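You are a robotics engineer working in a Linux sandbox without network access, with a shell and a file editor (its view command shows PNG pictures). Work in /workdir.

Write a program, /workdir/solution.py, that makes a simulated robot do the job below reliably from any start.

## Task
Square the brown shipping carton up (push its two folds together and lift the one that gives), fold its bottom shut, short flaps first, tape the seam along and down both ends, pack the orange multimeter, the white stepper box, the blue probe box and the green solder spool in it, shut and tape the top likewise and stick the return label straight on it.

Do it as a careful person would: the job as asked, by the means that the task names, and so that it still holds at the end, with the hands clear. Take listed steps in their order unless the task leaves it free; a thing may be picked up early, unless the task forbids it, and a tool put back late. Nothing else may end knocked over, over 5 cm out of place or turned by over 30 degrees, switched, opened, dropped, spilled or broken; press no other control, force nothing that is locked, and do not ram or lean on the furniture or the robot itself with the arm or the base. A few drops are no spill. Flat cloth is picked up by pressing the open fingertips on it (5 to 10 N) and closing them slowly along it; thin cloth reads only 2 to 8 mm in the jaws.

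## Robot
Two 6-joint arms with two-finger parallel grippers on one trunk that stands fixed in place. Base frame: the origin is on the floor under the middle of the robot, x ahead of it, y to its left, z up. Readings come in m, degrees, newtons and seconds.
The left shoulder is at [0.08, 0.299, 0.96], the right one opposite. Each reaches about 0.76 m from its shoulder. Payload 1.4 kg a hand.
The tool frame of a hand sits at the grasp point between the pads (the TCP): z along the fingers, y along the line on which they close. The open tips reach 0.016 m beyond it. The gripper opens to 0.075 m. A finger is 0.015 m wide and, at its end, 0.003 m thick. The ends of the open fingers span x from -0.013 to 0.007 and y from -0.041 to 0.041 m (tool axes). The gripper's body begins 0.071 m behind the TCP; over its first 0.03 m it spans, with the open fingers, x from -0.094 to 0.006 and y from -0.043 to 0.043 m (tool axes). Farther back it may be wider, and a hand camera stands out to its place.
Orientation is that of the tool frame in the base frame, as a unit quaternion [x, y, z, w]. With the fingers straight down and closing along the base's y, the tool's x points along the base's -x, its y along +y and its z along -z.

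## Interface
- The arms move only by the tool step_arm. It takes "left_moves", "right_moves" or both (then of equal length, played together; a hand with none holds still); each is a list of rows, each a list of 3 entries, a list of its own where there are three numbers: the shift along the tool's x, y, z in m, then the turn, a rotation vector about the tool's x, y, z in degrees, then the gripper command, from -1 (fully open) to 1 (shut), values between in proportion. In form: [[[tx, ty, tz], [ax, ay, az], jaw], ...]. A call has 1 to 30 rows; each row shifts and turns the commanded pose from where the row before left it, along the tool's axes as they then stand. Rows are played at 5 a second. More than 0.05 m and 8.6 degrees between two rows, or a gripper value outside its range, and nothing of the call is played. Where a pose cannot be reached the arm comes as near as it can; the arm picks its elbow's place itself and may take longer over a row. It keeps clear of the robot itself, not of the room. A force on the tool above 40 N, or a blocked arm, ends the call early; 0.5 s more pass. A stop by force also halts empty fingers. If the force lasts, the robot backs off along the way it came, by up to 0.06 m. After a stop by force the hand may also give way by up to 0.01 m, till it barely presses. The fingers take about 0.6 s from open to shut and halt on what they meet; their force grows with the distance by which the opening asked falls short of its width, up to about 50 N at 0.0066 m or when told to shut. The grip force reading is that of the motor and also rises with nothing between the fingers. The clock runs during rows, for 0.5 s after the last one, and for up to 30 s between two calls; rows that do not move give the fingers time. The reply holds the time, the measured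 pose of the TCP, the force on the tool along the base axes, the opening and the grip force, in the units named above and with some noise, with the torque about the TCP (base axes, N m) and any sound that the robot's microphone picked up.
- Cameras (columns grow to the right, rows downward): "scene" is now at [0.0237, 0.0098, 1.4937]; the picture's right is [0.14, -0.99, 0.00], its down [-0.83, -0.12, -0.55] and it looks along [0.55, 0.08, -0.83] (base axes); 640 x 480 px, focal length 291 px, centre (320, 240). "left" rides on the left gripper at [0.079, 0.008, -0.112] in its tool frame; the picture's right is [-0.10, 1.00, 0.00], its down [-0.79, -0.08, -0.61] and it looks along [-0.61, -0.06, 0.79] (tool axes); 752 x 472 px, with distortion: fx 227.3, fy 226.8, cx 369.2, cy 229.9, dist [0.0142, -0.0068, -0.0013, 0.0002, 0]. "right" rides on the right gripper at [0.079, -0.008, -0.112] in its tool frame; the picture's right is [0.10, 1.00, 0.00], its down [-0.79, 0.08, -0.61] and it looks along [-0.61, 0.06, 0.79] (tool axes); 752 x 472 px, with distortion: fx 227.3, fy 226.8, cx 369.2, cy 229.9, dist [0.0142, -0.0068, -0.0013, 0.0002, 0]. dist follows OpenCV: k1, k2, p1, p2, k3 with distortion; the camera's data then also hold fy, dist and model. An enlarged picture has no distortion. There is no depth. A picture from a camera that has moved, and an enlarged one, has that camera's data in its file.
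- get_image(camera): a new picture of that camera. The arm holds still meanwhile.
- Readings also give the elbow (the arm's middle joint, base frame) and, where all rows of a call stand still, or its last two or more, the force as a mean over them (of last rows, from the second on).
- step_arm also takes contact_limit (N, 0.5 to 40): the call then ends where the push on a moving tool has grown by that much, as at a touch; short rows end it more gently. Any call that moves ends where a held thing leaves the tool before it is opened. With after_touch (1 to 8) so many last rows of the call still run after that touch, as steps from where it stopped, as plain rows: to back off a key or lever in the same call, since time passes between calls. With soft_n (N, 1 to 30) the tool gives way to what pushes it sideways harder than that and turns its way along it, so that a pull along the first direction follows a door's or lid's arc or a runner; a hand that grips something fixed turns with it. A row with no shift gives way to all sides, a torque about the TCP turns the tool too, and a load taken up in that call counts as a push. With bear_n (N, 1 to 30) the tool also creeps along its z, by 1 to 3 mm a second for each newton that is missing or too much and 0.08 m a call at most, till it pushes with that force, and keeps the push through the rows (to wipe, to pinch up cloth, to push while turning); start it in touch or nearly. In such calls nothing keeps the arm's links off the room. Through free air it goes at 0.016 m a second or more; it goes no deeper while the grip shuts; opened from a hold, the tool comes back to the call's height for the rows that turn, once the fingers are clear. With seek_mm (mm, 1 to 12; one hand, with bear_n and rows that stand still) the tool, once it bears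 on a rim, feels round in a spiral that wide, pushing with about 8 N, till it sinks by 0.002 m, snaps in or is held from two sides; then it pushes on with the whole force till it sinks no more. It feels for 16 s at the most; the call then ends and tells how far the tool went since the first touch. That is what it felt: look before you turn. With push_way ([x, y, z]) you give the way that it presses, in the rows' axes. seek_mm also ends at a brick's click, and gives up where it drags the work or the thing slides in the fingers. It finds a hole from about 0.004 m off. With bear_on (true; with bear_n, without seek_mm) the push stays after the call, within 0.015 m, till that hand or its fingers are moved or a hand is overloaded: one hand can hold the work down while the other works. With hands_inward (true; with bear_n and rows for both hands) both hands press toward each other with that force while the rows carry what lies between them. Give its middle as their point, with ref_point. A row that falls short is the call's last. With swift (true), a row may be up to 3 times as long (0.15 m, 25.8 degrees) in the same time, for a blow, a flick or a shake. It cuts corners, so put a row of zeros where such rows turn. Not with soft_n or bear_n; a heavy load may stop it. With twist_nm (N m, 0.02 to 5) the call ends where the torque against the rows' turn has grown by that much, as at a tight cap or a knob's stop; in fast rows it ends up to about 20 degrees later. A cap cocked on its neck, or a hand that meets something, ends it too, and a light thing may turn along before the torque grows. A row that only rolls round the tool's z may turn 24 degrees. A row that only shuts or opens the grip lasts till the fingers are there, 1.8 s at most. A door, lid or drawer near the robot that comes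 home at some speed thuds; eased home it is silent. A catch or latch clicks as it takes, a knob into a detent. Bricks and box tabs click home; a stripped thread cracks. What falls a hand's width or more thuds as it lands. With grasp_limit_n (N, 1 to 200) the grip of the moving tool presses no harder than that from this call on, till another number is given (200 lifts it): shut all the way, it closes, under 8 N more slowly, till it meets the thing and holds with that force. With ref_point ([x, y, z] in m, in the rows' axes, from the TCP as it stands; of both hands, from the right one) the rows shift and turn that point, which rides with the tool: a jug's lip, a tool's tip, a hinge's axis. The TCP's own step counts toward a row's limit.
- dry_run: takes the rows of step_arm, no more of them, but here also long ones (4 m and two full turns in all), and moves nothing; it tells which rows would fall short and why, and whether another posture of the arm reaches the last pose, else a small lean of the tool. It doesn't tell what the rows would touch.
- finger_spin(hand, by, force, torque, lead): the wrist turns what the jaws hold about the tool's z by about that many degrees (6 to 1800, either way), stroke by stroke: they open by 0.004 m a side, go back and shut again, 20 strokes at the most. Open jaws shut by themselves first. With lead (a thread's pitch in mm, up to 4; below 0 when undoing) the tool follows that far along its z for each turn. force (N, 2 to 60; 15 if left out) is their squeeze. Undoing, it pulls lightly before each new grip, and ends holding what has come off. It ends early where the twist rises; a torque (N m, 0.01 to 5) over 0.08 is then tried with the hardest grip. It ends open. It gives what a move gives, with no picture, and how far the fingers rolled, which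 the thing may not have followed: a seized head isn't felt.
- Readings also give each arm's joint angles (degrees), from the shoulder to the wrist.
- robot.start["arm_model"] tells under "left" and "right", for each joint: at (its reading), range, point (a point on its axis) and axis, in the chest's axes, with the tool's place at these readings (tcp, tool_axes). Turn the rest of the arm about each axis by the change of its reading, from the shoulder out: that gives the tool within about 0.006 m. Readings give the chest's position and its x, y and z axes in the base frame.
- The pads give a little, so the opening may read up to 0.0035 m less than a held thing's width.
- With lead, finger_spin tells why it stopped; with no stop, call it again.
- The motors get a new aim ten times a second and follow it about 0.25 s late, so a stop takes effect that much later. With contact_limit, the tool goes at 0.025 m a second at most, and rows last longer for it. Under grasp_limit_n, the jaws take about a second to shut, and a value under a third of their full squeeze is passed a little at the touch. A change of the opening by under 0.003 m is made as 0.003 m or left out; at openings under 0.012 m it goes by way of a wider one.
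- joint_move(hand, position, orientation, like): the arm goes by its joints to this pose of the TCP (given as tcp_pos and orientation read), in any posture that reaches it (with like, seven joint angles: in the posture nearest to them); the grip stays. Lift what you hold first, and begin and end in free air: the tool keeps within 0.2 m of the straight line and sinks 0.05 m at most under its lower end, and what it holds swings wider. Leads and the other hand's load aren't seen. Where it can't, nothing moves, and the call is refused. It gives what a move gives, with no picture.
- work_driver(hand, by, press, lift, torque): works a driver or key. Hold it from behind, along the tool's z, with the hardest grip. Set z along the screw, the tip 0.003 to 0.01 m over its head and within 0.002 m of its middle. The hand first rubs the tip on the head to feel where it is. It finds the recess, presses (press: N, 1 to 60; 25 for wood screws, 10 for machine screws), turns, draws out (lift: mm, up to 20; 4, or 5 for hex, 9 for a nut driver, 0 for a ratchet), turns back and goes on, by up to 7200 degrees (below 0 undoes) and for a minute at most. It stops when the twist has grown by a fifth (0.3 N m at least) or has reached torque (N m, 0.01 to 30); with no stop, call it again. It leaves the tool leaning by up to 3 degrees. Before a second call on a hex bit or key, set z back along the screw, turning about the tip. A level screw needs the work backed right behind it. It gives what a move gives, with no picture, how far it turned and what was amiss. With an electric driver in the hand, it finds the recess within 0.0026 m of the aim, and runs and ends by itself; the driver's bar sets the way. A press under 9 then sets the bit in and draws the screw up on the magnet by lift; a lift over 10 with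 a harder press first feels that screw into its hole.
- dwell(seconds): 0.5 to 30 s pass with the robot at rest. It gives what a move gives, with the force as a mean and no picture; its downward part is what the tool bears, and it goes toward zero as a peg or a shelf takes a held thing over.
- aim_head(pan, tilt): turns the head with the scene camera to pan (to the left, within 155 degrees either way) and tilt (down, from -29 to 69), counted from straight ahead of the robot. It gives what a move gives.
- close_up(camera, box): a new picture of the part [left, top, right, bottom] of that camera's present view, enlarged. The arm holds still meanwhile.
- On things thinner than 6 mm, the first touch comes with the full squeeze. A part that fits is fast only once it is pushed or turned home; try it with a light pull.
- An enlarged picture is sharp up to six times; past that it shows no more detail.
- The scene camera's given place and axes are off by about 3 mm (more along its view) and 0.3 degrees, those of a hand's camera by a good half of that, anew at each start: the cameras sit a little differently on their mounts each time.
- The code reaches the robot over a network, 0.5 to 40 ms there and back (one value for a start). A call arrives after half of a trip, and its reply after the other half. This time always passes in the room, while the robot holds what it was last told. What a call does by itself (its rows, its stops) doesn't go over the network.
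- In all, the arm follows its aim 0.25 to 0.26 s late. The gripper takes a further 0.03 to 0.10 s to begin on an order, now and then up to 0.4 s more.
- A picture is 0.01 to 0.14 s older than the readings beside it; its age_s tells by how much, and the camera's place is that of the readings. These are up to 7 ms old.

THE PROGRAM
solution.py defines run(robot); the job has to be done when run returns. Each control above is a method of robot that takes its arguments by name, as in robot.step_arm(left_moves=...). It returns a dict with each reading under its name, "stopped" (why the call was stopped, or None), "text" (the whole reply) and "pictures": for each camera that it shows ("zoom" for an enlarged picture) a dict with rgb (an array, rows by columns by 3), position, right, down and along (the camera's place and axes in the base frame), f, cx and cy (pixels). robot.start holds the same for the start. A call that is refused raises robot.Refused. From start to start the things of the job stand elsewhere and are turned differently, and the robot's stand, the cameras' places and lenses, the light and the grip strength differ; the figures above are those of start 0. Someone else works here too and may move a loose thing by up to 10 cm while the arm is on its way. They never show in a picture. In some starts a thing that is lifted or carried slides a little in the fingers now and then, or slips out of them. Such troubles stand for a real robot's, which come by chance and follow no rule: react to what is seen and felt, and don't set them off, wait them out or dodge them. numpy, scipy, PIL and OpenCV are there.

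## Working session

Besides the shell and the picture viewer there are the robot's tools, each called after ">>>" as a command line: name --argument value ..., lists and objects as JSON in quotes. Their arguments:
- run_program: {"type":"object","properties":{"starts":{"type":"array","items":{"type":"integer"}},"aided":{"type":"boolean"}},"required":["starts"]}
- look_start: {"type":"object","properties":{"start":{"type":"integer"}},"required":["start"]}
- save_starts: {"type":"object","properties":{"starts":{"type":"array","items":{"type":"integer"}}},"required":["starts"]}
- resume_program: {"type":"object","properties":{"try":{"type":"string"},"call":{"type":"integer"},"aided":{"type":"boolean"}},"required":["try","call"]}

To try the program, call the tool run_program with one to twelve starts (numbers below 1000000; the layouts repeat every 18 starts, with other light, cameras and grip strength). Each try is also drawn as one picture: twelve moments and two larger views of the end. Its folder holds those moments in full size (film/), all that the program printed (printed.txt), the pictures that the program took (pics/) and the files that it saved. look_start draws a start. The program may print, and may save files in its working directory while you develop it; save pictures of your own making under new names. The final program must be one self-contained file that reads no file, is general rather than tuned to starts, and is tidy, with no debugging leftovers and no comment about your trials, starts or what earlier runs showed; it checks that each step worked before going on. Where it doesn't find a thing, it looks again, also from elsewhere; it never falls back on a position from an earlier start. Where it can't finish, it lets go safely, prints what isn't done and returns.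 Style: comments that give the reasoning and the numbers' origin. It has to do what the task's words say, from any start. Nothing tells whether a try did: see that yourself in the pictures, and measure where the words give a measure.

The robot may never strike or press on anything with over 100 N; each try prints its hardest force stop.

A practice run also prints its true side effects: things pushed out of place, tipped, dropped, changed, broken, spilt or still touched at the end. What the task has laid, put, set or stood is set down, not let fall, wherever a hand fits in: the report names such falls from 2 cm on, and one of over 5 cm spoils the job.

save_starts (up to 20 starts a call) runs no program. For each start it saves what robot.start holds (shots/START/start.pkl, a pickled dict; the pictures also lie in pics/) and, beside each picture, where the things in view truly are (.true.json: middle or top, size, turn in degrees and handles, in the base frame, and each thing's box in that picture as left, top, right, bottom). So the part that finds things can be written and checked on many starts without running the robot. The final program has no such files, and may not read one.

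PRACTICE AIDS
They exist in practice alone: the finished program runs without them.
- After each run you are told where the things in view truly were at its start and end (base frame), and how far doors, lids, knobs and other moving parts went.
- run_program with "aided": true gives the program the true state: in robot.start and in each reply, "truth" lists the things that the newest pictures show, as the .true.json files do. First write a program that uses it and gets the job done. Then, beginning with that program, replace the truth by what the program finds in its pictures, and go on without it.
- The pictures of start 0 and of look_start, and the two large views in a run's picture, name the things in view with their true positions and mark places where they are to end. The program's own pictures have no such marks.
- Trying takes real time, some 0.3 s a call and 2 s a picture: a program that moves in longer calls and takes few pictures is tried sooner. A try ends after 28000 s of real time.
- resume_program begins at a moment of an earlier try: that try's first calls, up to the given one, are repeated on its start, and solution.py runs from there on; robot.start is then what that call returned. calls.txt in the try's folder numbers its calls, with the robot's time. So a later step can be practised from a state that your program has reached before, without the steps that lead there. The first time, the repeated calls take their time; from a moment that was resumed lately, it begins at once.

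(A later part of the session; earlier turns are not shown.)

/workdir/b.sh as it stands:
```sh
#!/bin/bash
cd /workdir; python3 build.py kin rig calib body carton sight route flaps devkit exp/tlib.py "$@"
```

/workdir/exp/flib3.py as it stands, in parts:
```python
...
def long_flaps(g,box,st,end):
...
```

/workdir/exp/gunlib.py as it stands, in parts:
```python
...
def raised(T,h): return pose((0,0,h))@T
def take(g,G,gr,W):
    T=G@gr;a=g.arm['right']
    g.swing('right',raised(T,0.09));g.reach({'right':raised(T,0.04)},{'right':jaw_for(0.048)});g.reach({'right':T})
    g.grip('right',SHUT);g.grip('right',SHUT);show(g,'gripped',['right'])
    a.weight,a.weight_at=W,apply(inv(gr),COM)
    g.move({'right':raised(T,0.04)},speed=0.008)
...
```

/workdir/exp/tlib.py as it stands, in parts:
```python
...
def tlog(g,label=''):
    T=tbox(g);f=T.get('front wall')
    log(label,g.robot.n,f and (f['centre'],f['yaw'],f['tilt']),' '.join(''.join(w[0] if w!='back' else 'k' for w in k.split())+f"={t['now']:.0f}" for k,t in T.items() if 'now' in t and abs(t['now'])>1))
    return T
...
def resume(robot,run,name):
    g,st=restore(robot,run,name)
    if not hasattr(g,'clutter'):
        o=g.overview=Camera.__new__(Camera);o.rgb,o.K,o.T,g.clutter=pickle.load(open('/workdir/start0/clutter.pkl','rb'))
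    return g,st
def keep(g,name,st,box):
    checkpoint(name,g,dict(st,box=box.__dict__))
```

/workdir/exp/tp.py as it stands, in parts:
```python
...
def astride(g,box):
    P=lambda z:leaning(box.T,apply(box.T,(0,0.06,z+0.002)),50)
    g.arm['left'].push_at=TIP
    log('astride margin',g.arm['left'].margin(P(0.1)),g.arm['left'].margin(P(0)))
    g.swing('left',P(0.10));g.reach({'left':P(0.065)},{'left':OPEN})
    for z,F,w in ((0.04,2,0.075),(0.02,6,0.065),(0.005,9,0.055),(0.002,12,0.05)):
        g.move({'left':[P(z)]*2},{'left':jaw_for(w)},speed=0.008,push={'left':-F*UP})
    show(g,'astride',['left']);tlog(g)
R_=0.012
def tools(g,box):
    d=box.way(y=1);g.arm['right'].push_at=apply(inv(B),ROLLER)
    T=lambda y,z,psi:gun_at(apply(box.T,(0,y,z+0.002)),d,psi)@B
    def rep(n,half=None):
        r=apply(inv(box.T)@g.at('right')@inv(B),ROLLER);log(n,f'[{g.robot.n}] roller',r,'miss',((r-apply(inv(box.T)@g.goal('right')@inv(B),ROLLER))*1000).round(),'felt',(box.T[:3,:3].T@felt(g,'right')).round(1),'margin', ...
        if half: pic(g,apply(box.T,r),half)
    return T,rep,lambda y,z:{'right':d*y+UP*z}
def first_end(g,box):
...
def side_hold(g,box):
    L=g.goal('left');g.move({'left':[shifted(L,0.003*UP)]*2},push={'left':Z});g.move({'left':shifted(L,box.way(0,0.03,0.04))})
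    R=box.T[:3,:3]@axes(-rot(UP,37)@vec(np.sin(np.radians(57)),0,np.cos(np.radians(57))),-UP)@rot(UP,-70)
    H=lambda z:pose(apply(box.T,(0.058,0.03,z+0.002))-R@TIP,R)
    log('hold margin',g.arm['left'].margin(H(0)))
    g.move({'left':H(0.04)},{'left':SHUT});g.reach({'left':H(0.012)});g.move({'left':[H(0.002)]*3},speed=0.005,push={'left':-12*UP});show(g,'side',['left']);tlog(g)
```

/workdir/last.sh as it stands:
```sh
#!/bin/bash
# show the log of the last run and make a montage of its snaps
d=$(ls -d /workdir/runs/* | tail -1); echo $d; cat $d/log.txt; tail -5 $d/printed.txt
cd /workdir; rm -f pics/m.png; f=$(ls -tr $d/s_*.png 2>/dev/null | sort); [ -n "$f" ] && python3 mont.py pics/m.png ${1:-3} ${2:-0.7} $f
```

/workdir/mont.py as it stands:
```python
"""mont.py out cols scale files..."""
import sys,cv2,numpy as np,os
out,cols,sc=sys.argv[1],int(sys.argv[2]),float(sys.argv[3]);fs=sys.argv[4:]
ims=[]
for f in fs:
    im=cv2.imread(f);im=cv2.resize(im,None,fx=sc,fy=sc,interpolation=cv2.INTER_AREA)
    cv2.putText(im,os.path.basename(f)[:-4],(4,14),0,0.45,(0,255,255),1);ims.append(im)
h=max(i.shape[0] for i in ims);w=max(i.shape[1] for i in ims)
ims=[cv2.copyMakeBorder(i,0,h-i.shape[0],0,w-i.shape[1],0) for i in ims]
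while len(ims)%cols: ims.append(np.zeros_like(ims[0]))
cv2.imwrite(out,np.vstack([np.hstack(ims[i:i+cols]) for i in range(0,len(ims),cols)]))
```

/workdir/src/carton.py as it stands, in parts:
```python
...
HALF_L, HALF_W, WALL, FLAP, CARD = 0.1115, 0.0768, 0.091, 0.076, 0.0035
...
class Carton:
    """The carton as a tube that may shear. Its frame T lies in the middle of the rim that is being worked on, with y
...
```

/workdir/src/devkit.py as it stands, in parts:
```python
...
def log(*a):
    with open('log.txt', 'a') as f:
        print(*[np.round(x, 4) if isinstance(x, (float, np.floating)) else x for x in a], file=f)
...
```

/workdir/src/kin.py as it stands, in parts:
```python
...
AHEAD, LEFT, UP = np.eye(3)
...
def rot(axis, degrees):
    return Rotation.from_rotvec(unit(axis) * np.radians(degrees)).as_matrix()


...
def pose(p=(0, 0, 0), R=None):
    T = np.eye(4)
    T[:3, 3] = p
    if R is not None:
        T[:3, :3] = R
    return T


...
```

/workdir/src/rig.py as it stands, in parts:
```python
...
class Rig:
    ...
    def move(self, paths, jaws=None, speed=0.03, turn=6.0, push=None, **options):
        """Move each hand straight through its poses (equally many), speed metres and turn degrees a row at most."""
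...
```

```bash
cd /workdir; cat exp/tlib.py exp/flib2.py exp/flib3.py exp/gunlib.py exp/tp.py exp/e31.py exp/e32.py exp/e40.py
```

```text
def frame(x,y,yaw): return pose((x,y,0.738),rot(UP,yaw))
def tbox(g):
    g.look('scene');T={k[len('brown shipping carton '):] or 'front wall':t for k,t in g.robot.truth.items() if t['n']==g.robot.n and k.startswith('brown')}
    return T
def tlog(g,label=''):
    T=tbox(g);f=T.get('front wall')
    log(label,g.robot.n,f and (f['centre'],f['yaw'],f['tilt']),' '.join(''.join(w[0] if w!='back' else 'k' for w in k.split())+f"={t['now']:.0f}" for k,t in T.items() if 'now' in t and abs(t['now'])>1))
    return T
def true_box(g):
    """standing box's frame from the truth, in calibrated coordinates"""
    T=tbox(g);f=T['front wall'];yaw=wrap(f['yaw']+90,180)
    c=np.array(f['centre'])+rot(UP,f['yaw']+90)@vec(0.0768,0,0)
    return frame(c[0]-0.005,c[1],yaw)
def flaps(g):
    T=tbox(g);return {k:t['now'] for k,t in T.items() if 'now' in t}
def need(ok,what):
    if not ok: log('FAILED',what);raise Failed(what)
def see(g,box,*loose):
    box,a=see_carton(g,box,*loose);log('   seen',np.array([box.x,box.y]),round(box.yaw,1),{k:round(float(getattr(box,k))) for k in loose},round(a,2));tlog(g,'   true');return box
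def pic(g,box,half=0.2,dots=False):
    c=look_at(g,box.T[:3,3] if isinstance(box,Carton) else box,half)
    if dots:
        for h in HANDS:
            for p in c.project(apply(g.at(h),hand_balls(h,g.width(h))[:,:3])): cv2.circle(c.rgb,tuple(np.round(p).astype(int).tolist()),1,(255,0,0),-1)
    cv2.imwrite(f's_{g.robot.n}.png',c.rgb[...,::-1]);json.dump(dict(K=c.K.tolist(),T=c.T.tolist()),open(f's_{g.robot.n}.json','w'))
def resume(robot,run,name):
    g,st=restore(robot,run,name)
    if not hasattr(g,'clutter'):
        o=g.overview=Camera.__new__(Camera);o.rgb,o.K,o.T,g.clutter=pickle.load(open('/workdir/start0/clutter.pkl','rb'))
    return g,st
def keep(g,name,st,box):
    checkpoint(name,g,dict(st,box=box.__dict__))
def steps(g,box,h,name,finger,seqs,key):
    log(name,'margins',[round(g.arm[h].margin(finger(s[-1]))) for s in seqs])
    for s in seqs:
        push_flap(g,box,h,name,finger,s);show(g,s[-1],[h]);T=tlog(g)
        if key in T and s[-1]>40 and T[key]['now']<s[-1]-35: pic(g,box,dots=True);need(False,key)
def corner(box,a,lean=62,y=0.082,r=0.035):
    return leaning(box.flap('far',a),box.on_flap('far',a,r,0,y),lean)
def short(g,box,h,key):
    s=SIDE[h]
    f=lambda a,off=0.006:leaning(box.T,box.on_flap(h,a,np.interp(a,(0,45,90),(0.056,0.066,0.06)),off,0.055),s*32,-20,90-90*s)
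    g.swing(h,shifted(f(0,0.035),0.05*UP));g.reach({h:f(0,0.025)},{h:SHUT});g.move({h:f(0,0.008)},speed=0.008)
    steps(g,box,h,h,f,((0,7,15,22,30),(45,60),(75,90,105,122)),key)
    push_flap(g,box,h,h,f,(100,75,55),(2,0,0));g.move({h:shifted(g.goal(h),box.way(0,0.03*s,0.07))})
    return replace(box,**{h:62})
def carry(g,h,box,to,lift=0.003):
    own=inv(box.T)@g.goal(h);g.move({h:[g.goal(h)]*2},push={h:vec(0,0,0)})
    g.move({h:[shifted(box.T@own,lift*UP),shifted(to.T@own,lift*UP),to.T@own]},speed=0.008,turn=3);g.settle(h);return to
def shut_flaps(g,box,st,end):
    box=see(g,box,'skew')
    need(pinch(g,'right',leaning(box.T,box.on_flap('far',0,0.048,0,-0.035),-50,0,180),0.06*UP),'far pinch')
    box=see(g,box,'skew');pic(g,box,0.12,True)
    box=short(g,box,'left',f'left {end} flap')
    box=see(g,box,'skew')
    need(pinch(g,'left',corner(box,0),box.way(0,0.05,0.03)),'corner');let_go(g,'right',0.07*UP)
    box=carry(g,'left',box,replace(box,x=0.43,y=-0.04,yaw=10))
    box=see(g,box,'skew')
    box=short(g,box,'right',f'right {end} flap')
    keep(g,'short',st,box)
    bridge(g,box,st,end)
def bridge(g,box,st,end):
    box=see(g,box,'skew')
    B=lambda z:leaning(box.T,apply(box.T,(-0.027,0.056,z)),-40,own=vec(-0.008,0,0.016))
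    log('bridge margin',g.arm['right'].margin(B(0)),g.arm['right'].margin(B(0.1)))
    g.arm['right'].push_at=vec(-0.05,0,-0.02)
    g.swing('right',B(0.12));g.reach({'right':B(0.05)})
    g.move({'right':[B(-0.008)]*3},speed=0.008,push={'right':-6*UP});show(g,'bridged');tlog(g);pic(g,box,0.13,True)
    g.move({'left':[corner(box,0)]*2},push={'left':-5*UP})
    for seq in ((8,15,22,30),(40,50)):
        g.move({'left':[corner(box,a) for a in seq]},speed=0.008,turn=4);show(g,seq[-1]);tlog(g)
    pic(g,box,0.13)
    g.move({'right':[B(0.02),shifted(B(0.13),box.way(-0.015))]},speed=0.012,push={'right':vec(0,0,0)});tlog(g,'trapped');pic(g,box,0.13)
    keep(g,'trapped',st,replace(box,far=50,left=88,right=88))
Z=vec(0,0,0)
def long_flaps(g,box,st,end):
    g.swing('right',parked('right'))
    g.move({'left':[corner(box,a) for a in (58,65,72)]},speed=0.008,turn=4);tlog(g)
    g.move({'left':[corner(box,a) for a in (60,48,36)]},speed=0.01,push={'left':Z})
    let_go(g,'left',box.way(0,0.05,0.02),0.02);g.swing('left',parked('left'));box=see(g,replace(box,far=35),'far')
    need(pinch(g,'right',leaning(box.T,box.on_flap('near',0,0.045,0,-0.0),-15,0,180),0.06*UP),'near pinch')
    box=carry(g,'right',box,replace(box,x=0.445,y=-0.03,yaw=55));box=see(g,box)
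    keep(g,'turned',st,box)
    return finish(g,box,st,end)
def finish(g,box,st,end):
    own=vec(0,-0.039,0.016);g.arm['left'].push_at=own
    f=lambda a,off=0.004:leaning(box.T,box.on_flap('far',a,np.interp(a,(30,60,90),(0.064,0.066,0.062)),off,0.03),45,np.interp(a,(0,90),(10,25)),0,own)
    g.swing('left',shifted(f(30,0.025),0.06*UP));g.reach({'left':f(30,0.02)},{'left':OPEN})
    for s,F in (((30,45),(0,2)),((60,),(5,)),((75,90),(5.5,6))):
        push_flap(g,box,'left','far',f,s,F);show(g,s[-1],['left']);tlog(g)
    pic(g,box,0.15)
    g.move({'left':[g.goal('left')]*2},{'left':jaw_for(0.064)},push={'left':-10*UP});show(g,'held',['left']);let_go(g,'right',0.07*UP);tlog(g)
    f=lambda a,off=0.005:leaning(box.T,box.on_flap('near',a,np.interp(a,(0,45,90),(0.058,0.066,0.058)),off,0.0),-12,-45,-90)
    g.arm['right'].push_at=TIP
    g.swing('right',shifted(f(0,0.035),0.05*UP));g.reach({'right':f(0,0.025)},{'right':SHUT});g.move({'right':f(0,0.008)},speed=0.008);pic(g,box,0.15)
    steps(g,box,'right','near',f,((0,7,15),(22,30),(45,60),(75,90)),f'front {end} flap');pic(g,box,0.15)
    keep(g,'both',st,replace(box,near=90))
    g.move({'right':[f(a) for a in (70,50,40)]},speed=0.01,push={'right':Z});g.swing('right',parked('right'))
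    g.move({'left':shifted(g.goal('left'),box.way(0.02,0,0.07))},speed=0.01,push={'left':Z});g.swing('left',parked('left'))
    box=see(g,replace(box,far=45,near=45),'far','near');pic(g,box,0.15)
    keep(g,'creased',st,box)
ROLLER=vec(0.229,-0.033,0)
COM=vec(0.11,0.01,0)
def grasp(tau,u,side,w=-0.005):
    t=np.radians(tau)
    return pose((u,0,w),axes((np.sin(t),0,-np.cos(t)),(side,0,0)))
def gun_at(p,d,psi):
    s,c=np.sin(np.radians(psi)),np.cos(np.radians(psi))
    u=-UP*c+d*s;v=-d*c-UP*s;R=np.column_stack([u,v,np.cross(u,v)])
    return pose(p-R@ROLLER,R)
def raised(T,h): return pose((0,0,h))@T
def take(g,G,gr,W):
    T=G@gr;a=g.arm['right']
    g.swing('right',raised(T,0.09));g.reach({'right':raised(T,0.04)},{'right':jaw_for(0.048)});g.reach({'right':T})
    g.grip('right',SHUT);g.grip('right',SHUT);show(g,'gripped',['right'])
    a.weight,a.weight_at=W,apply(inv(gr),COM)
    g.move({'right':raised(T,0.04)},speed=0.008)
def put(g,G,gr):
    T=G@gr;a=g.arm['right']
    g.reach({'right':raised(T,0.03)},speed=0.02);g.reach({'right':raised(T,0.002)},speed=0.008)
    a.weight=0;g.move({'right':[T]*3})
    g.grip('right',jaw_for(0.048));g.move({'right':raised(T,0.09)})
def felt(g,h):
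    """force that the tool exerts at push_at, from the joints' deflection"""
    a=g.arm[h];q=a.joints_for(a.goal);miss=q-a.joints_for(g.at(h))
    J=np.array([joint_torques(h,q,a.push_at,e) for e in np.eye(3)]).T/STIFFNESS[:,None]
    return a.push+np.linalg.lstsq(J/DEAD_BAND[:,None],miss/DEAD_BAND,rcond=None)[0]
Z=vec(0,0,0)
A=grasp(0,0.02,-1);B=grasp(15,0.04,1)
def fetch(g):
    G=pose((0.4297,-0.288,0.771),rot(UP,10))
    take(g,G,A,4.0)
    G2=pose((0.36,-0.38,0.771),rot(UP,62))
    g.move({'right':raised(G2@A,0.06)},speed=0.02);put(g,G2,A)
    take(g,G2,B,4.0);g.move({'right':raised(G2@B,0.2)})
def astride(g,box):
    P=lambda z:leaning(box.T,apply(box.T,(0,0.06,z+0.002)),50)
    g.arm['left'].push_at=TIP
    log('astride margin',g.arm['left'].margin(P(0.1)),g.arm['left'].margin(P(0)))
    g.swing('left',P(0.10));g.reach({'left':P(0.065)},{'left':OPEN})
    for z,F,w in ((0.04,2,0.075),(0.02,6,0.065),(0.005,9,0.055),(0.002,12,0.05)):
        g.move({'left':[P(z)]*2},{'left':jaw_for(w)},speed=0.008,push={'left':-F*UP})
    show(g,'astride',['left']);tlog(g)
R_=0.012
def tools(g,box):
    d=box.way(y=1);g.arm['right'].push_at=apply(inv(B),ROLLER)
    T=lambda y,z,psi:gun_at(apply(box.T,(0,y,z+0.002)),d,psi)@B
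    def rep(n,half=None):
        r=apply(inv(box.T)@g.at('right')@inv(B),ROLLER);log(n,f'[{g.robot.n}] roller',r,'miss',((r-apply(inv(box.T)@g.goal('right')@inv(B),ROLLER))*1000).round(),'felt',(box.T[:3,:3].T@felt(g,'right')).round(1),'margin',round(g.arm['right'].margin(g.goal('right'))))
        if half: pic(g,apply(box.T,r),half)
    return T,rep,lambda y,z:{'right':d*y+UP*z}
def first_end(g,box):
    T,rep,F=tools(g,box);y0=-HALF_L-R_;p=5
    g.move({'right':T(y0-0.03,0.06,p)},speed=0.02)
    g.move({'right':T(y0-0.03,-0.035,p)},speed=0.01)
    g.reach({'right':T(y0-0.008,-0.045,p)});rep('before',0.12)
    g.move({'right':[T(y0,-0.045,p)]*4},speed=0.004,push=F(4,0));rep('on wall')
    g.move({'right':[T(y0,-0.008,p)]*2},speed=0.005);rep('up')
    g.move({'right':[T(y0,-0.008,p)]*2},speed=0.005,push=F(0,0))
    g.move({'right':[T(y0,R_+0.003,p),T(y0+0.022,R_+0.002,p)]},speed=0.005)
    g.move({'right':[T(y0+0.022,R_-0.002,p)]*3},speed=0.005,push=F(0,-4));rep('on top')
    g.move({'right':[T(-0.04,R_-0.002,p)]*2},speed=0.005);rep('laid',0.14);tlog(g)
def side_hold(g,box):
    L=g.goal('left');g.move({'left':[shifted(L,0.003*UP)]*2},push={'left':Z});g.move({'left':shifted(L,box.way(0,0.03,0.04))})
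    R=box.T[:3,:3]@axes(-rot(UP,37)@vec(np.sin(np.radians(57)),0,np.cos(np.radians(57))),-UP)@rot(UP,-70)
    H=lambda z:pose(apply(box.T,(0.058,0.03,z+0.002))-R@TIP,R)
    log('hold margin',g.arm['left'].margin(H(0)))
    g.move({'left':H(0.04)},{'left':SHUT});g.reach({'left':H(0.012)});g.move({'left':[H(0.002)]*3},speed=0.005,push={'left':-12*UP});show(g,'side',['left']);tlog(g)
Z=vec(0,0,0)
A=grasp(0,0.02,-1);B=grasp(15,0.04,1)
def fetch(g):
    G=pose((0.4297,-0.288,0.771),rot(UP,10))
    take(g,G,A,4.0)
    G2=pose((0.36,-0.38,0.771),rot(UP,62))
    g.move({'right':raised(G2@A,0.06)},speed=0.02);put(g,G2,A)
    take(g,G2,B,4.0);g.move({'right':raised(G2@B,0.2)})
def astride(g,box):
    P=lambda z:leaning(box.T,apply(box.T,(0,0.06,z+0.002)),50)
    g.arm['left'].push_at=TIP
    log('astride margin',g.arm['left'].margin(P(0.1)),g.arm['left'].margin(P(0)))
    g.swing('left',P(0.10));g.reach({'left':P(0.065)},{'left':OPEN})
    for z,F,w in ((0.04,2,0.075),(0.02,6,0.065),(0.005,9,0.055),(0.002,12,0.05)):
        g.move({'left':[P(z)]*2},{'left':jaw_for(w)},speed=0.008,push={'left':-F*UP})
    show(g,'astride',['left']);tlog(g)
R_=0.012
def tools(g,box):
    d=box.way(y=1);g.arm['right'].push_at=apply(inv(B),ROLLER)
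    T=lambda y,z,psi:gun_at(apply(box.T,(0,y,z+0.002)),d,psi)@B
    def rep(n,half=None):
        r=apply(inv(box.T)@g.at('right')@inv(B),ROLLER);log(n,f'[{g.robot.n}] roller',r,'miss',((r-apply(inv(box.T)@g.goal('right')@inv(B),ROLLER))*1000).round(),'felt',(box.T[:3,:3].T@felt(g,'right')).round(1),'margin',round(g.arm['right'].margin(g.goal('right'))))
        if half: pic(g,apply(box.T,r),half)
    return T,rep,lambda y,z:{'right':d*y+UP*z}
def first_end(g,box):
    T,rep,F=tools(g,box);y0=-HALF_L-R_;p=5
    g.move({'right':T(y0-0.03,0.06,p)},speed=0.02)
    g.move({'right':T(y0-0.03,-0.035,p)},speed=0.01)
    g.reach({'right':T(y0-0.008,-0.045,p)});rep('before',0.12)
    g.move({'right':[T(y0,-0.045,p)]*4},speed=0.004,push=F(4,0));rep('on wall')
    g.move({'right':[T(y0,-0.008,p)]*2},speed=0.005);rep('up')
    g.move({'right':[T(y0,-0.008,p)]*2},speed=0.005,push=F(0,0))
    g.move({'right':[T(y0,R_+0.003,p),T(y0+0.022,R_+0.002,p)]},speed=0.005)
    g.move({'right':[T(y0+0.022,R_-0.002,p)]*3},speed=0.005,push=F(0,-4));rep('on top')
    g.move({'right':[T(-0.04,R_-0.002,p)]*2},speed=0.005);rep('laid',0.14);tlog(g)
def side_hold(g,box):
    L=g.goal('left');g.move({'left':[shifted(L,0.003*UP)]*2},push={'left':Z});g.move({'left':shifted(L,box.way(0,0.03,0.04))})
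    R=box.T[:3,:3]@axes(-rot(UP,37)@vec(np.sin(np.radians(57)),0,np.cos(np.radians(57))),-UP)@rot(UP,-70)
    H=lambda z:pose(apply(box.T,(0.058,0.03,z+0.002))-R@TIP,R)
    log('hold margin',g.arm['left'].margin(H(0)))
    g.move({'left':H(0.04)},{'left':SHUT});g.reach({'left':H(0.012)});g.move({'left':[H(0.002)]*3},speed=0.005,push={'left':-12*UP});show(g,'side',['left']);tlog(g)
def second_end(g,box):
    T,rep,F=tools(g,box);y1=HALF_L+R_
    g.move({'right':[T(0.10,R_-0.002,-25)]*2},speed=0.008,turn=3);rep('end',0.16);tlog(g)
def trial(robot):
    g,st=resume(robot,'058_start0','creased');box=Carton(**st['box'])
    fetch(g);astride(g,box);keep(g,'astride',st,box)
    first_end(g,box);side_hold(g,box);second_end(g,box);keep(g,'end',st,box)
def trial(robot):
    g,st=resume(robot,'059_start0','end');box=Carton(**st['box'])
    T,rep,F=tools(g,box);y1=HALF_L+R_
    g.move({'right':[T(0.108,R_-0.002,-30)]*2},speed=0.005,turn=3);rep('edge')
    g.move({'right':[T(0.108,R_+0.001,-30)]*2},speed=0.005,push=F(0,0))
    g.move({'right':[T(y1+0.005,R_,-40),T(y1+0.005,-0.012,-47)]},speed=0.005,turn=3);rep('round')
    g.move({'right':[T(y1,-0.014,-47)]*3},speed=0.005,push=F(-4,0));rep('wall')
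    g.move({'right':[T(y1,-0.05,-47)]*2},speed=0.005);rep('down',0.12);tlog(g)
    keep(g,'down',st,box)
    g.move({'right':[T(y1+0.002,-0.05,-47)]*2},speed=0.005,push=F(0,0))
    g.move({'right':[T(y1+0.008,-0.056,-47)]*2},speed=0.005);rep('off')
    g.move({'right':[T(y1+0.015,-0.065,-30)]*2},speed=0.005,turn=3);rep('a')
    g.move({'right':[T(y1+0.022,-0.062,-10)]*2},speed=0.005,turn=3);rep('b',0.1)
    g.move({'right':[T(y1+0.035,-0.055,5)]*2},speed=0.005,turn=3);rep('c',0.1)
    g.move({'right':[T(y1+0.05,-0.02,5)]*2},speed=0.005,turn=3);rep('d',0.1)
    g.move({'right':[T(y1+0.05,0.06,5)]*2},speed=0.01,turn=3);rep('e');tlog(g)
    L=g.goal('left');g.move({'left':[shifted(L,0.003*UP)]*2},push={'left':Z});g.move({'left':shifted(L,0.05*UP)});g.swing('left',parked('left'))
    G2=pose((0.36,-0.38,0.771),rot(UP,62));g.move({'right':[shifted(g.goal('right'),0.04*UP),raised(G2@B,0.25),raised(G2@B,0.06)]});put(g,G2,B)
    g.swing('right',parked('right'));pic(g,box,0.14);pic(g,vec(0.45,-0.2,0.77),0.1);tlog(g)
    keep(g,'taped',st,box)
def trial(robot):
    g,st=resume(robot,'077_start0','packed');box=Carton(**st['box'])
    shut_flaps(g,box,st,'none')
    box=replace(box,x=0.43,y=-0.04,yaw=10,far=50,left=88,right=88)
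```

```bash
cd /workdir; cat src/devkit.py; cat src/sight.py; cat build.py; ls runs | tail -3
```

```text
from rig import *
import pickle, os, json, time
np.set_printoptions(precision=4, suppress=True, linewidth=170)
LOG = []
def log(*a):
    with open('log.txt', 'a') as f:
        print(*[np.round(x, 4) if isinstance(x, (float, np.floating)) else x for x in a], file=f)
class Counted:
    def __init__(self, robot, n=0):
        self._r, self.n, self.start, self.Refused, self.truth = robot, n, robot.start, robot.Refused, {}
        self._note(robot.start)
    def _note(self, r):
        for t in r.get('truth', []) or []: self.truth[t['name']] = dict(t, n=self.n)
    def __getattr__(self, name):
        f = getattr(self._r, name)
        def call(**kw):
            self.n += 1
            r = f(**kw); self._note(r)
            if r.get('stopped'): log('  STOPPED call', self.n, name, r['stopped'])
            t = r.get('text', '')
            for line in t.split('\n'):
                if any(w in line.lower() for w in ('sound', 'short', 'heard', 'left the')) and name != 'dry_run': log('  NOTE call', self.n, line[:200], getattr(self,'q',''))
            if 'left_joint angles' in r: self.q = r['left_joint angles'], r['right_joint angles']
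            return r
        return call
def checkpoint(name, rig, state=None):
    robot, rig.robot = rig.robot, None
    pickle.dump(dict(n=robot.n, rig={k: v for k, v in rig.__dict__.items() if k not in ('arm', 'full', 'overview')}, overview=rig.overview.__dict__, arms={h: a.__dict__ for h, a in rig.arm.items()}, state=state), open(f'ck_{name}.pkl', 'wb'))
    rig.robot = robot
    log('CHECKPOINT', name, 'call', robot.n, 't', rig.reply['t'])
def restore(robot, run, name):
    d = pickle.load(open(f'/workdir/runs/{run}/ck_{name}.pkl', 'rb'))
    rig = Rig.__new__(Rig); rig.__dict__.update(d['rig']); rig.robot = Counted(robot, d['n']); rig.arm = {}
    for h, a in d['arms'].items():
        rig.arm[h] = Arm(h, a['aim']); rig.arm[h].__dict__.update(a)
    if 'full' in (d['state'] or {}):
        rig.full = Camera.__new__(Camera); rig.full.K, rig.full.T = d['state']['full']
    if not hasattr(rig, 'offset'):
        rig.offset = np.zeros(3); rig.shift_frame(vec(0.005, 0, 0.002)); rig.grey = vec(68, 76, 83)
    if 'overview' in d: rig.overview = Camera.__new__(Camera); rig.overview.__dict__.update(d['overview'])
    return rig, d['state']
def snap(rig, name, centre=None, half=110, cam='scene'):
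    if centre is None: c = rig.look(cam)
    else:
        u, v = rig.full.project(centre) if cam == 'scene' else centre
        u = np.clip(u, half, 640 - half); v = np.clip(v, half * .75, 480 - half * .75)
        c = rig.look(cam, (u - half, v - half * .75, u + half, v + half * .75))
    cv2.imwrite(f's_{name}.png', c.rgb[..., ::-1]); json.dump(dict(K=c.K.tolist(), T=c.T.tolist()), open(f's_{name}.json', 'w'))
    return c
def show(rig, label, hands=HANDS):
    log(label, f'[{rig.robot.n}]', *[f"{h[0]}: p{rig.at(h)[:3,3]} miss{((rig.at(h)[:3,3]-rig.goal(h)[:3,3])*1000).round(1)} F{rig.force(h)} w{rig.width(h)}" for h in hands])
def angles(rig):
    T = rig.robot.truth
    o = ''
    for k, t in T.items():
        if t['n'] != rig.robot.n: continue
        if 'now' in t: o += ''.join(w[0] for w in k.split()[3:]).upper() + ('k' if 'back' in k else '') + f"={t['now']:.0f} "
        elif k == 'brown shipping carton' or 'gun' in k: o += f"{k.split()[-1]}{t['centre']} yaw{t['yaw']} tilt{t['tilt']} "
    log('   truth', o)
def rec(rig, hands=HANDS):
    with open('rec.pkl', 'ab') as f:
        for h in hands:
            pickle.dump(dict(h=h, aim=rig.arm[h].aim, q=rig.joints(h), read=rig.read(h), F=rig.force(h), M=np.array(rig.reply[h + '_ft_torque']), mean=h + '_mean force' in rig.reply), f)
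def hsnap(rig, name, hand, point, half=60):
    """close-up of a world point with a hand camera"""
    c = rig.look(hand); u, v = c.project(point)
    u = np.clip(u, half, 752 - half); v = np.clip(v, half * .628, 472 - half * .628)
    c = rig.look(hand, (u - half, v - half * .628, u + half, v + half * .628))
    cv2.imwrite(f's_{name}.png', c.rgb[..., ::-1]); json.dump(dict(K=c.K.tolist(), T=c.T.tolist()), open(f's_{name}.json', 'w'))
    return c
def run(robot):
    try: trial(robot)
    except Failed as e: log('Failed:', e)
from carton import *


def silhouette(cam, blocks):
    mask = np.zeros(cam.rgb.shape[:2], np.uint8)
    for block in blocks:
        cv2.fillConvexPoly(mask, cv2.convexHull(np.round(16 * cam.project(block.corners())).astype(np.int32)), 1, cv2.LINE_8, 4)
    return closed(mask)


def in_view(rig, cam):
    """The pixels that no arm hides."""
    mask = np.ones(cam.rgb.shape[:2], np.uint8)
    for hand in HANDS:
        T, width = rig.at(hand), rig.width(hand)
        balls = arm_balls(hand, T, hand_balls(hand, width))
        depth = apply(inv(cam.T), balls[:, :3])[:, 2]
        for centre, radius in zip(cam.project(balls[depth > 0.1, :3]), (cam.K[0, 0] * (balls[:, 3] + 0.012) / depth)[depth > 0.1]):
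            cv2.circle(mask, tuple(np.round(centre).astype(int).tolist()), int(radius), 0, -1)
        fingers = apply(T, [(x, side * (width / 2 + thick), z) for x, z, thick in FINGER for side in (1, -1)])
        cv2.fillConvexPoly(mask, cv2.convexHull(np.round(cam.project(fingers)).astype(np.int32)), 0)
    return mask > 0


def look_at(rig, point, half):
    """An enlarged head-camera picture that reaches about half metres above and below the point."""
    cam = rig.overview
    height, width = cam.rgb.shape[:2]
    reach = min(height / 2, cam.K[0, 0] * half / apply(inv(cam.T), point)[2]) * vec(width / height, 1)
    centre = np.clip(cam.project(point), reach, vec(width, height) - reach)
    return rig.look("scene", np.r_[centre - reach, centre + reach])


def balanced(rig, cam):
    """The picture smoothed, and scaled so that the bare table is (1, 1, 1)."""
    return cv2.GaussianBlur(cam.rgb.astype(np.float32), (0, 0), 1.2) / rig.grey.astype(np.float32)


def card_pixels(colour):
    # Red less blue is 0.17 or more of a card pixel's sum; the table's is 0 and the white poster's under 0.08.
    return colour[..., 0] - colour[..., 2] > 0.125 * colour.sum(-1) + 0.01


def carton_pixels(colour):
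    """The card with its dark cut edges, and with the slots between the flaps filled in."""
    card = card_pixels(colour)
    grey = colour.mean(-1)
    dark_lines = grey < 0.72 * cv2.morphologyEx(grey, cv2.MORPH_CLOSE, np.ones((11, 11), np.uint8))
    return closed(card | (grown(card, 10) & dark_lines))


def fit(cam, seen, known, guess, steps, blurs=(16, 8, 4, 2)):
    """Change the guess's fields (by about their steps at a time) until its silhouette covers the seen pixels.
    Gives the result and the share of its outline, where in view, that lies on theirs."""
    size = (seen.shape[1] // 2, seen.shape[0] // 2)

    def soft(mask, blur):
        return cv2.GaussianBlur(cv2.resize((mask * known).astype(np.float32), size, interpolation=cv2.INTER_AREA), (0, 0), blur / 2).ravel()

    def model(x):
        return replace(guess, **{name: getattr(guess, name) + step * value for (name, step), value in zip(steps.items(), x)})

    x = np.zeros(len(steps))
    for blur in blurs:
        target = soft(seen, blur)
        for _ in range(6):
            drawn = soft(silhouette(cam, model(x).blocks()), blur)
            slope = np.array([soft(silhouette(cam, model(x + e).blocks()), blur) - drawn for e in np.eye(len(x))])
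            normal = slope @ slope.T
            change = np.linalg.solve(normal + (0.002 * normal.max() + 1e-6) * np.eye(len(x)), slope @ (target - drawn))
            x += np.clip(change, -blur, blur)
            if np.abs(change).max() < 0.03 * blur:
                break
    return model(x), agreement(silhouette(cam, model(x).blocks()), seen, known)


def agreement(drawn, seen, known, band=5):
    """The share of the pixels just inside a drawn outline that are seen, less that of the pixels just outside."""
    depth = cv2.distanceTransform(np.uint8(drawn), cv2.DIST_L2, 3) - cv2.distanceTransform(np.uint8(~drawn), cv2.DIST_L2, 3)
    inside, outside = [seen[(np.abs(depth - side * band) < band / 2) & known] for side in (1, -1)]
    return float(inside.mean() - outside.mean()) if min(len(inside), len(outside)) > 50 else 0.0


def carried_over(mask, source, cam):
    """A mask of one head-camera picture as it lies in another (the head stands still)."""
    H = cam.K @ cam.T[:3, :3].T @ source.T[:3, :3] @ np.linalg.inv(source.K)
    return cv2.warpPerspective(mask.astype(np.float32), H, cam.rgb.shape[1::-1]) > 0.3


def grown(mask, pixels):
    return cv2.dilate(mask.astype(np.uint8), cv2.getStructuringElement(cv2.MORPH_ELLIPSE, (2 * pixels + 1,) * 2)) > 0


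def closed(mask, pixels=7):
    square = np.ones((2 * pixels + 1,) * 2, np.uint8)
    return cv2.morphologyEx(mask.astype(np.uint8), cv2.MORPH_CLOSE, square) > 0


def note_clutter(rig, carton):
    """Card-coloured things other than the carton (the poster's drawings, the tape roll) are left out of later fits."""
    cam = rig.overview
    rig.clutter = grown(card_pixels(balanced(rig, cam)) & ~grown(silhouette(cam, carton.blocks()), 4), 1)


def see_carton(rig, guess, *loose):
    """The carton's place, and the named other fields, from a fresh picture."""
    cam = look_at(rig, guess.T[:3, 3] - guess.way(z=WALL / 2), 0.19)
    steps = dict(x=0.002, y=0.002, yaw=1.0) | dict.fromkeys(loose, 2.0)
    known = in_view(rig, cam) & ~carried_over(rig.clutter, rig.overview, cam)
    return fit(cam, carton_pixels(balanced(rig, cam)), known, guess, steps)
"""Concatenate src parts into solution.py:  python3 build.py part1 part2 ..."""
import sys,re,os
parts=sys.argv[1:]
names=[os.path.basename(f)[:-3] for f in os.listdir('src') if f.endswith('.py')]
out=[]
for p in parts:
    f=p if p.endswith('.py') else f'src/{p}.py'
    t=open(f).read()
    t=re.sub(r'^from (%s) import .*\n'%'|'.join(names),'',t,flags=re.M)
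    out.append(t.strip('\n'))
open('solution.py','w').write('\n\n\n'.join(out)+'\n')
compile(open('solution.py').read(),'solution.py','exec')
076_start0
077_start0
078_start0
```

```bash
cd /workdir; cat > exp/e41.py <<'E'
def trial(robot):
    g,st=resume(robot,'078_start0','trapped');box=Carton(**st['box'])
    log(box)
    long_flaps(g,box,st,'none')
E
./b.sh exp/gunlib.py exp/flib2.py exp/flib3.py exp/e41.py
```

```text
(no output)
```

>>> resume_program --try "078_start0" --call 739 --aided true

```text
start 0: the program ran to its end; ended at 1038 s after 62 calls; force stops 0; side effects: none; picture: runs/079_start0/film.png
truly, at the start (base frame, m): brown shipping carton middle [0.487, 0.125, 0.742], turned -90.0 degrees; orange multimeter middle [0.372, 0.333, 0.755], turned 164.0 degrees; brown shipping carton inside top [0.447, 0.125, 0.818], turned -90.0 degrees; white stepper box middle [0.362, 0.445, 0.759], turned -40.0 degrees; blue probe box middle [0.495, 0.316, 0.752], turned -167.0 degrees; green solder spool middle [0.492, -0.36, 0.754], turned -75.0 degrees; return label middle [0.597, 0.36, 0.815], turned -90.0 degrees; brown shipping carton back bottom flap middle [0.403, -0.025, 0.751], turned to 0.0 degrees (shut 90.0, open 0.0); brown shipping carton left bottom flap middle [0.407, 0.16, 0.748], turned to 0.0 degrees (shut 90.0, open 0.0); brown shipping carton front bottom flap middle [0.403, 0.125, 0.742], turned to 0.0 degrees (shut 90.0, open 0.0); brown shipping carton back wall middle [0.487, -0.025, 0.751], turned to 178.0 degrees (shut 90.0, open 0.0); brown shipping carton left wall middle [0.487, 0.16, 0.748], turned to 2.0 degrees (shut 90.0, open 0.0); brown shipping carton left top flap middle [0.567, 0.16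, 0.748], turned to 0.0 degrees (shut 90.0, open 0.0); brown shipping carton back top flap middle [0.571, -0.025, 0.751], turned to 0.0 degrees (shut 90.0, open 0.0); white sleeve middle [0.399, 0.586, 0.762], turned 90.0 degrees; label feeder middle [0.623, 0.36, 0.777], turned -90.0 degrees
truly, at the end (base frame, m): brown shipping carton middle [0.482, 0.029, 0.787], turned -36.0 degrees; orange multimeter middle [0.419, 0.028, 0.763], turned 63.0 degrees; brown shipping carton inside top [0.437, -0.033, 0.748], turned -36.0 degrees; white stepper box middle [0.393, -0.027, 0.766], turned -35.0 degrees; blue probe box middle [0.505, -0.037, 0.759], turned 52.0 degrees; green solder spool middle [0.46, -0.065, 0.761], turned 175.0 degrees; return label middle [0.597, 0.36, 0.815], turned -90.0 degrees; white sleeve middle [0.399, 0.586, 0.762], turned 90.0 degrees; white sleeve middle [0.399, 0.612, 0.762], turned 90.0 degrees; white sleeve middle [0.399, 0.638, 0.762], turned 90.0 degrees; white sleeve middle [0.399, 0.664, 0.762], turned 90.0 degrees; digit tube middle [0.457, -0.565, 0.778], turned -104.0 degrees; digit tube middle [0.457, -0.519, 0.778], turned -82.0 degrees; digit tube middle [0.457, -0.611, 0.778], turned -65.0 degrees; ball castor middle [0.444, 0.625, 0.765], turned -90.0 degrees; red thumb nut middle [0.358, 0.734, 0.746], turned -90.0 degrees
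truly, parts that move: brown shipping carton back bottom flap turns from 90 (shut) to 0 (open) degrees: 0 at the start, 0 to 89.9 on the way, 89.9 at the end; brown shipping carton left bottom flap turns from 90 (shut) to 0 (open) degrees: 0 at the start, 0 to 89.7 on the way, 89.7 at the end; brown shipping carton front bottom flap turns from 90 (shut) to 0 (open) degrees: 0 at the start, 0 to 89.9 on the way, 89.8 at the end; brown shipping carton back wall turns from 90 (shut) to 0 (open) degrees: 178 at the start, 92.6 to 178 on the way, 92.6 at the end; brown shipping carton left wall turns from 90 (shut) to 0 (open) degrees: 2 at the start, 2 to 87.4 on the way, 87.4 at the end; brown shipping carton left top flap turns from 90 (shut) to 0 (open) degrees: 0 at the start, 0 to 100 on the way, 88.8 at the end; brown shipping carton back top flap turns from 90 (shut) to 0 (open) degrees: 0 at the start, -1.9 to 84.1 on the way, 41.6 at the end; brown shipping carton front top flap turns from 90 (shut) to 0 (open) degrees: 0.6 at the start, -0.9 to 90.3 on the way, 52.9 at the end
```

```bash
cd /workdir; ./last.sh 2 0.7
```

```text
/workdir/runs/079_start0
Carton(x=np.float64(0.4316059016904238), y=np.float64(-0.039699542660230805), yaw=np.float64(10.890376554166831), skew=np.float64(2.752367962959961), lying=False, under=90, far=50, near=0.0, left=88, right=88)
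 742 ([0.504, -0.024, 0.787], -79.0, 90) ltf=89 lw=87 ftf=71 fbf=90 kw=93 rtf=88 rw=87
   seen [ 0.4345 -0.0391] 11.4 {'far': 34} 0.88
   true 749 ([0.505, -0.024, 0.787], -79.0, 90) 
   seen [ 0.4447 -0.0303] 54.6 {} 0.93
   true 763 ([0.484, 0.032, 0.788], -36.0, 90) ltf=88 lw=87 ftf=32 kw=93 rtf=81 rbf=90 rw=87 kbf=90
CHECKPOINT turned call 763 t 1002.4
45 [769] l: p[0.4512 0.0557 0.8806] miss[ 0.2 -0.5  0. ] F[1.2 3.1 4.9] w0.0748
 770 ([0.483, 0.031, 0.788], -36.0, 90) ltf=89 lw=87 ftf=43 fbf=90 kw=93 rtf=84 kbf=90 lbf=90
60 [771] l: p[0.4395 0.0443 0.8627] miss[-4.5 -2.  -3.8] F[2.4 2.5 6.9] w0.0748
 772 ([0.483, 0.031, 0.788], -36.0, 90) ltf=89 lw=87 ftf=62 fbf=90 kw=93 rtf=87 kbf=90 lbf=90
90 [773] l: p[0.4338 0.0432 0.8274] miss[-6.   2.8 -3.1] F[-0.2 -0.3 10.4] w0.075
 774 ([0.483, 0.031, 0.788], -36.0, 90) ltf=90 lw=87 ftf=90 fbf=90 kw=93 rtf=90 kbf=90 lbf=90
held [776] l: p[0.434  0.0418 0.8278] miss[-5.8  1.3 -2.7] F[-0.3  0.9 13.1] w0.0645
  NOTE call 778 right hand out of reach, approached as far as the arm can: row 1 (row 1: the arm can't take that pose from this posture; short by 0.0 m and 3.0 degrees) ([25.5, 24.3, 0.0, 124.7, -18.5, 64.5, 13.4], [29.9, 29.9, 0.0, 84.9, 70.9, 75.5, -113.5])
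 781 ([0.483, 0.029, 0.787], -36.0, 90) ltf=90 lw=87 ftf=90 fbf=90 kw=93 rtf=90 kbf=90 lbf=90
near margins [52, 53, 54, 54]
15 [786] r: p[ 0.4146 -0.0921  0.9116] miss[8.7 5.  7.9] F[-9.2 -7.4  0.4] w0.0
 787 ([0.483, 0.029, 0.787], -36.0, 90) ltf=90 lw=87 ftf=90 ktf=20 fbf=90 kw=93 rtf=90 kbf=90 lbf=90
30 [788] r: p[ 0.4236 -0.0796  0.9067] miss[8.1 4.1 5.5] F[-10.5  -8.7   0.3] w0.0
 789 ([0.483, 0.029, 0.787], -36.0, 90) ltf=90 lw=87 ftf=90 ktf=32 fbf=90 kw=93 rtf=90 kbf=90 lbf=90
60 [790] r: p[ 0.4361 -0.0622  0.8844] miss[6.2 1.1 4.5] F[-7.4 -6.4  5.2] w0.0
 791 ([0.482, 0.029, 0.787], -36.0, 90) ltf=90 lw=87 ftf=90 ktf=58 fbf=90 kw=93 rtf=90 rw=87 lbf=90
90 [792] r: p[ 0.4413 -0.0549  0.8557] miss[8.1 3.8 6.9] F[ 3.  -0.6  8.9] w0.0
 793 ([0.482, 0.029, 0.787], -36.0, 90) ltf=90 lw=87 ftf=90 ktf=84 fbf=90 kw=93 rtf=90 kbf=90 lbf=90
CHECKPOINT both call 794 t 1029.4
   seen [ 0.443  -0.0328] 54.2 {'far': 49, 'near': 44} 0.88
   true 800 ([0.482, 0.029, 0.787], -36.0, 90) 
CHECKPOINT creased call 801 t 1037.0
```

View /workdir/pics/m.png

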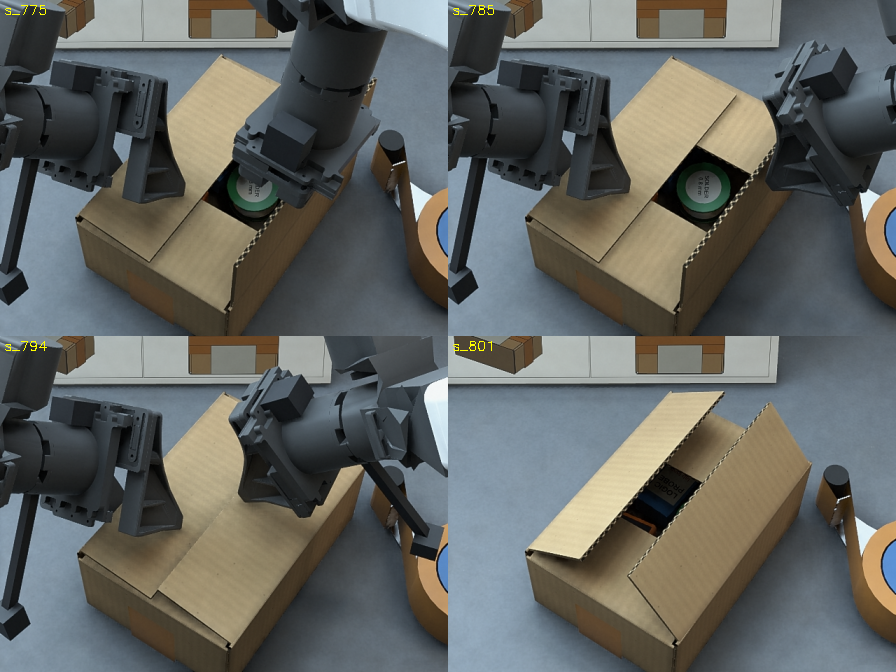

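```bash
cd /workdir; cat > exp/e42.py <<'E'
def second_end(g,box):
    T,rep,F=tools(g,box);y1=HALF_L+R_
    g.move({'right':[T(0.10,R_-0.002,-25)]*2},speed=0.008,turn=3);rep('end',0.16);tlog(g)
    g.move({'right':[T(0.108,R_-0.002,-30)]*2},speed=0.005,turn=3);rep('edge')
    g.move({'right':[T(0.108,R_+0.001,-30)]*2},speed=0.005,push=F(0,0))
    g.move({'right':[T(y1+0.005,R_,-40),T(y1+0.005,-0.012,-47)]},speed=0.005,turn=3);rep('round')
    g.move({'right':[T(y1,-0.014,-47)]*3},speed=0.005,push=F(-4,0));rep('wall')
    g.move({'right':[T(y1,-0.05,-47)]*2},speed=0.005);rep('down',0.12);tlog(g)
def trial(robot):
    g,st=resume(robot,'079_start0','creased');box=Carton(**st['box'])
    G2=pose((0.36,-0.38,0.771),rot(UP,62))
    take(g,G2,B,4.0);g.move({'right':raised(G2@B,0.2)})
    astride(g,box);keep(g,'astride',st,box)
    first_end(g,box);side_hold(g,box);second_end(g,box);keep(g,'down',st,box)
E
./b.sh exp/gunlib.py exp/tp.py exp/e42.py
```

```text
(no output)
```

>>> resume_program --try "079_start0" --call 801 --aided true

```text
start 0: the program ran to its end; ended at 1114 s after 51 calls; force stops 0; side effects: pc carton front top is still touched; pc gun is still touched; picture: runs/080_start0/film.png
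truly, at the start (base frame, m): brown shipping carton middle [0.487, 0.125, 0.742], turned -90.0 degrees; orange multimeter middle [0.372, 0.333, 0.755], turned 164.0 degrees; brown shipping carton inside top [0.447, 0.125, 0.818], turned -90.0 degrees; white stepper box middle [0.362, 0.445, 0.759], turned -40.0 degrees; blue probe box middle [0.495, 0.316, 0.752], turned -167.0 degrees; green solder spool middle [0.492, -0.36, 0.754], turned -75.0 degrees; return label middle [0.597, 0.36, 0.815], turned -90.0 degrees; brown shipping carton back bottom flap middle [0.403, -0.025, 0.751], turned to 0.0 degrees (shut 90.0, open 0.0); brown shipping carton left bottom flap middle [0.407, 0.16, 0.748], turned to 0.0 degrees (shut 90.0, open 0.0); brown shipping carton front bottom flap middle [0.403, 0.125, 0.742], turned to 0.0 degrees (shut 90.0, open 0.0); brown shipping carton back wall middle [0.487, -0.025, 0.751], turned to 178.0 degrees (shut 90.0, open 0.0); brown shipping carton left wall middle [0.487, 0.16, 0.748], turned to 2.0 degrees (shut 90.0, open 0.0); brown shipping carton left top flap middle [0.567, 0.16, 0.748], turned to 0.0 degrees (shut 90.0, open 0.0); brown shipping carton back top flap middle [0.571, -0.025, 0.751], turned to 0.0 degrees (shut 90.0, open 0.0); white sleeve middle [0.399, 0.586, 0.762], turned 90.0 degrees; label feeder middle [0.623, 0.36, 0.777], turned -90.0 degrees
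truly, at the end (base frame, m): brown shipping carton middle [0.484, 0.029, 0.787], turned -37.0 degrees; return label middle [0.597, 0.36, 0.815], turned -90.0 degrees; brown shipping carton front top flap middle [0.461, -0.001, 0.833], turned to 90.2 degrees (shut 90.0, open 0.0); brown shipping carton left top flap middle [0.382, 0.011, 0.829], turned to 89.8 degrees (shut 90.0, open 0.0); blue tape gun middle [0.284, 0.083, 0.911], turned -34.0 degrees; brown shipping carton left wall middle [0.351, 0.033, 0.787], turned to 87.4 degrees (shut 90.0, open 0.0); brown shipping carton front bottom flap middle [0.461, -0.001, 0.742], turned to 90.0 degrees (shut 90.0, open 0.0); brown shipping carton back top flap middle [0.42, -0.067, 0.833], turned to 90.2 degrees (shut 90.0, open 0.0); brown shipping carton left bottom flap middle [0.382, 0.011, 0.745], turned to 89.7 degrees (shut 90.0, open 0.0); brown shipping carton right top flap middle [0.498, -0.079, 0.829], turned to 89.9 degrees (shut 90.0, open 0.0); brown shipping carton back wall middle [0.397, -0.097, 0.787], turned to 92.6 degrees (shut 90.0, open 0.0); brown shipping carton right wall middle [0.53, -0.101, 0.787], turned to 87.4 degrees (shut 90.0, open 0.0); carton leaflet middle [0.753, 0.05, 0.873], turned -90.0 degrees; label feeder middle [0.623, 0.36, 0.777], turned -90.0 degrees
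truly, parts that move: brown shipping carton back bottom flap turns from 90 (shut) to 0 (open) degrees: 0 at the start, 0 to 90 on the way, 90 at the end; brown shipping carton left bottom flap turns from 90 (shut) to 0 (open) degrees: 0 at the start, 0 to 89.7 on the way, 89.7 at the end; brown shipping carton front bottom flap turns from 90 (shut) to 0 (open) degrees: 0 at the start, 0 to 90 on the way, 90 at the end; brown shipping carton back wall turns from 90 (shut) to 0 (open) degrees: 178 at the start, 92.6 to 178 on the way, 92.6 at the end; brown shipping carton left wall turns from 90 (shut) to 0 (open) degrees: 2 at the start, 2 to 87.4 on the way, 87.4 at the end; brown shipping carton left top flap turns from 90 (shut) to 0 (open) degrees: 0 at the start, 0 to 90 on the way, 89.8 at the end; brown shipping carton back top flap turns from 90 (shut) to 0 (open) degrees: 0 at the start, -1.9 to 90.3 on the way, 90.2 at the end; brown shipping carton front top flap turns from 90 (shut) to 0 (open) degrees: 49.8 at the start, 32 to 90.3 on the way, 90.2 at the end
```

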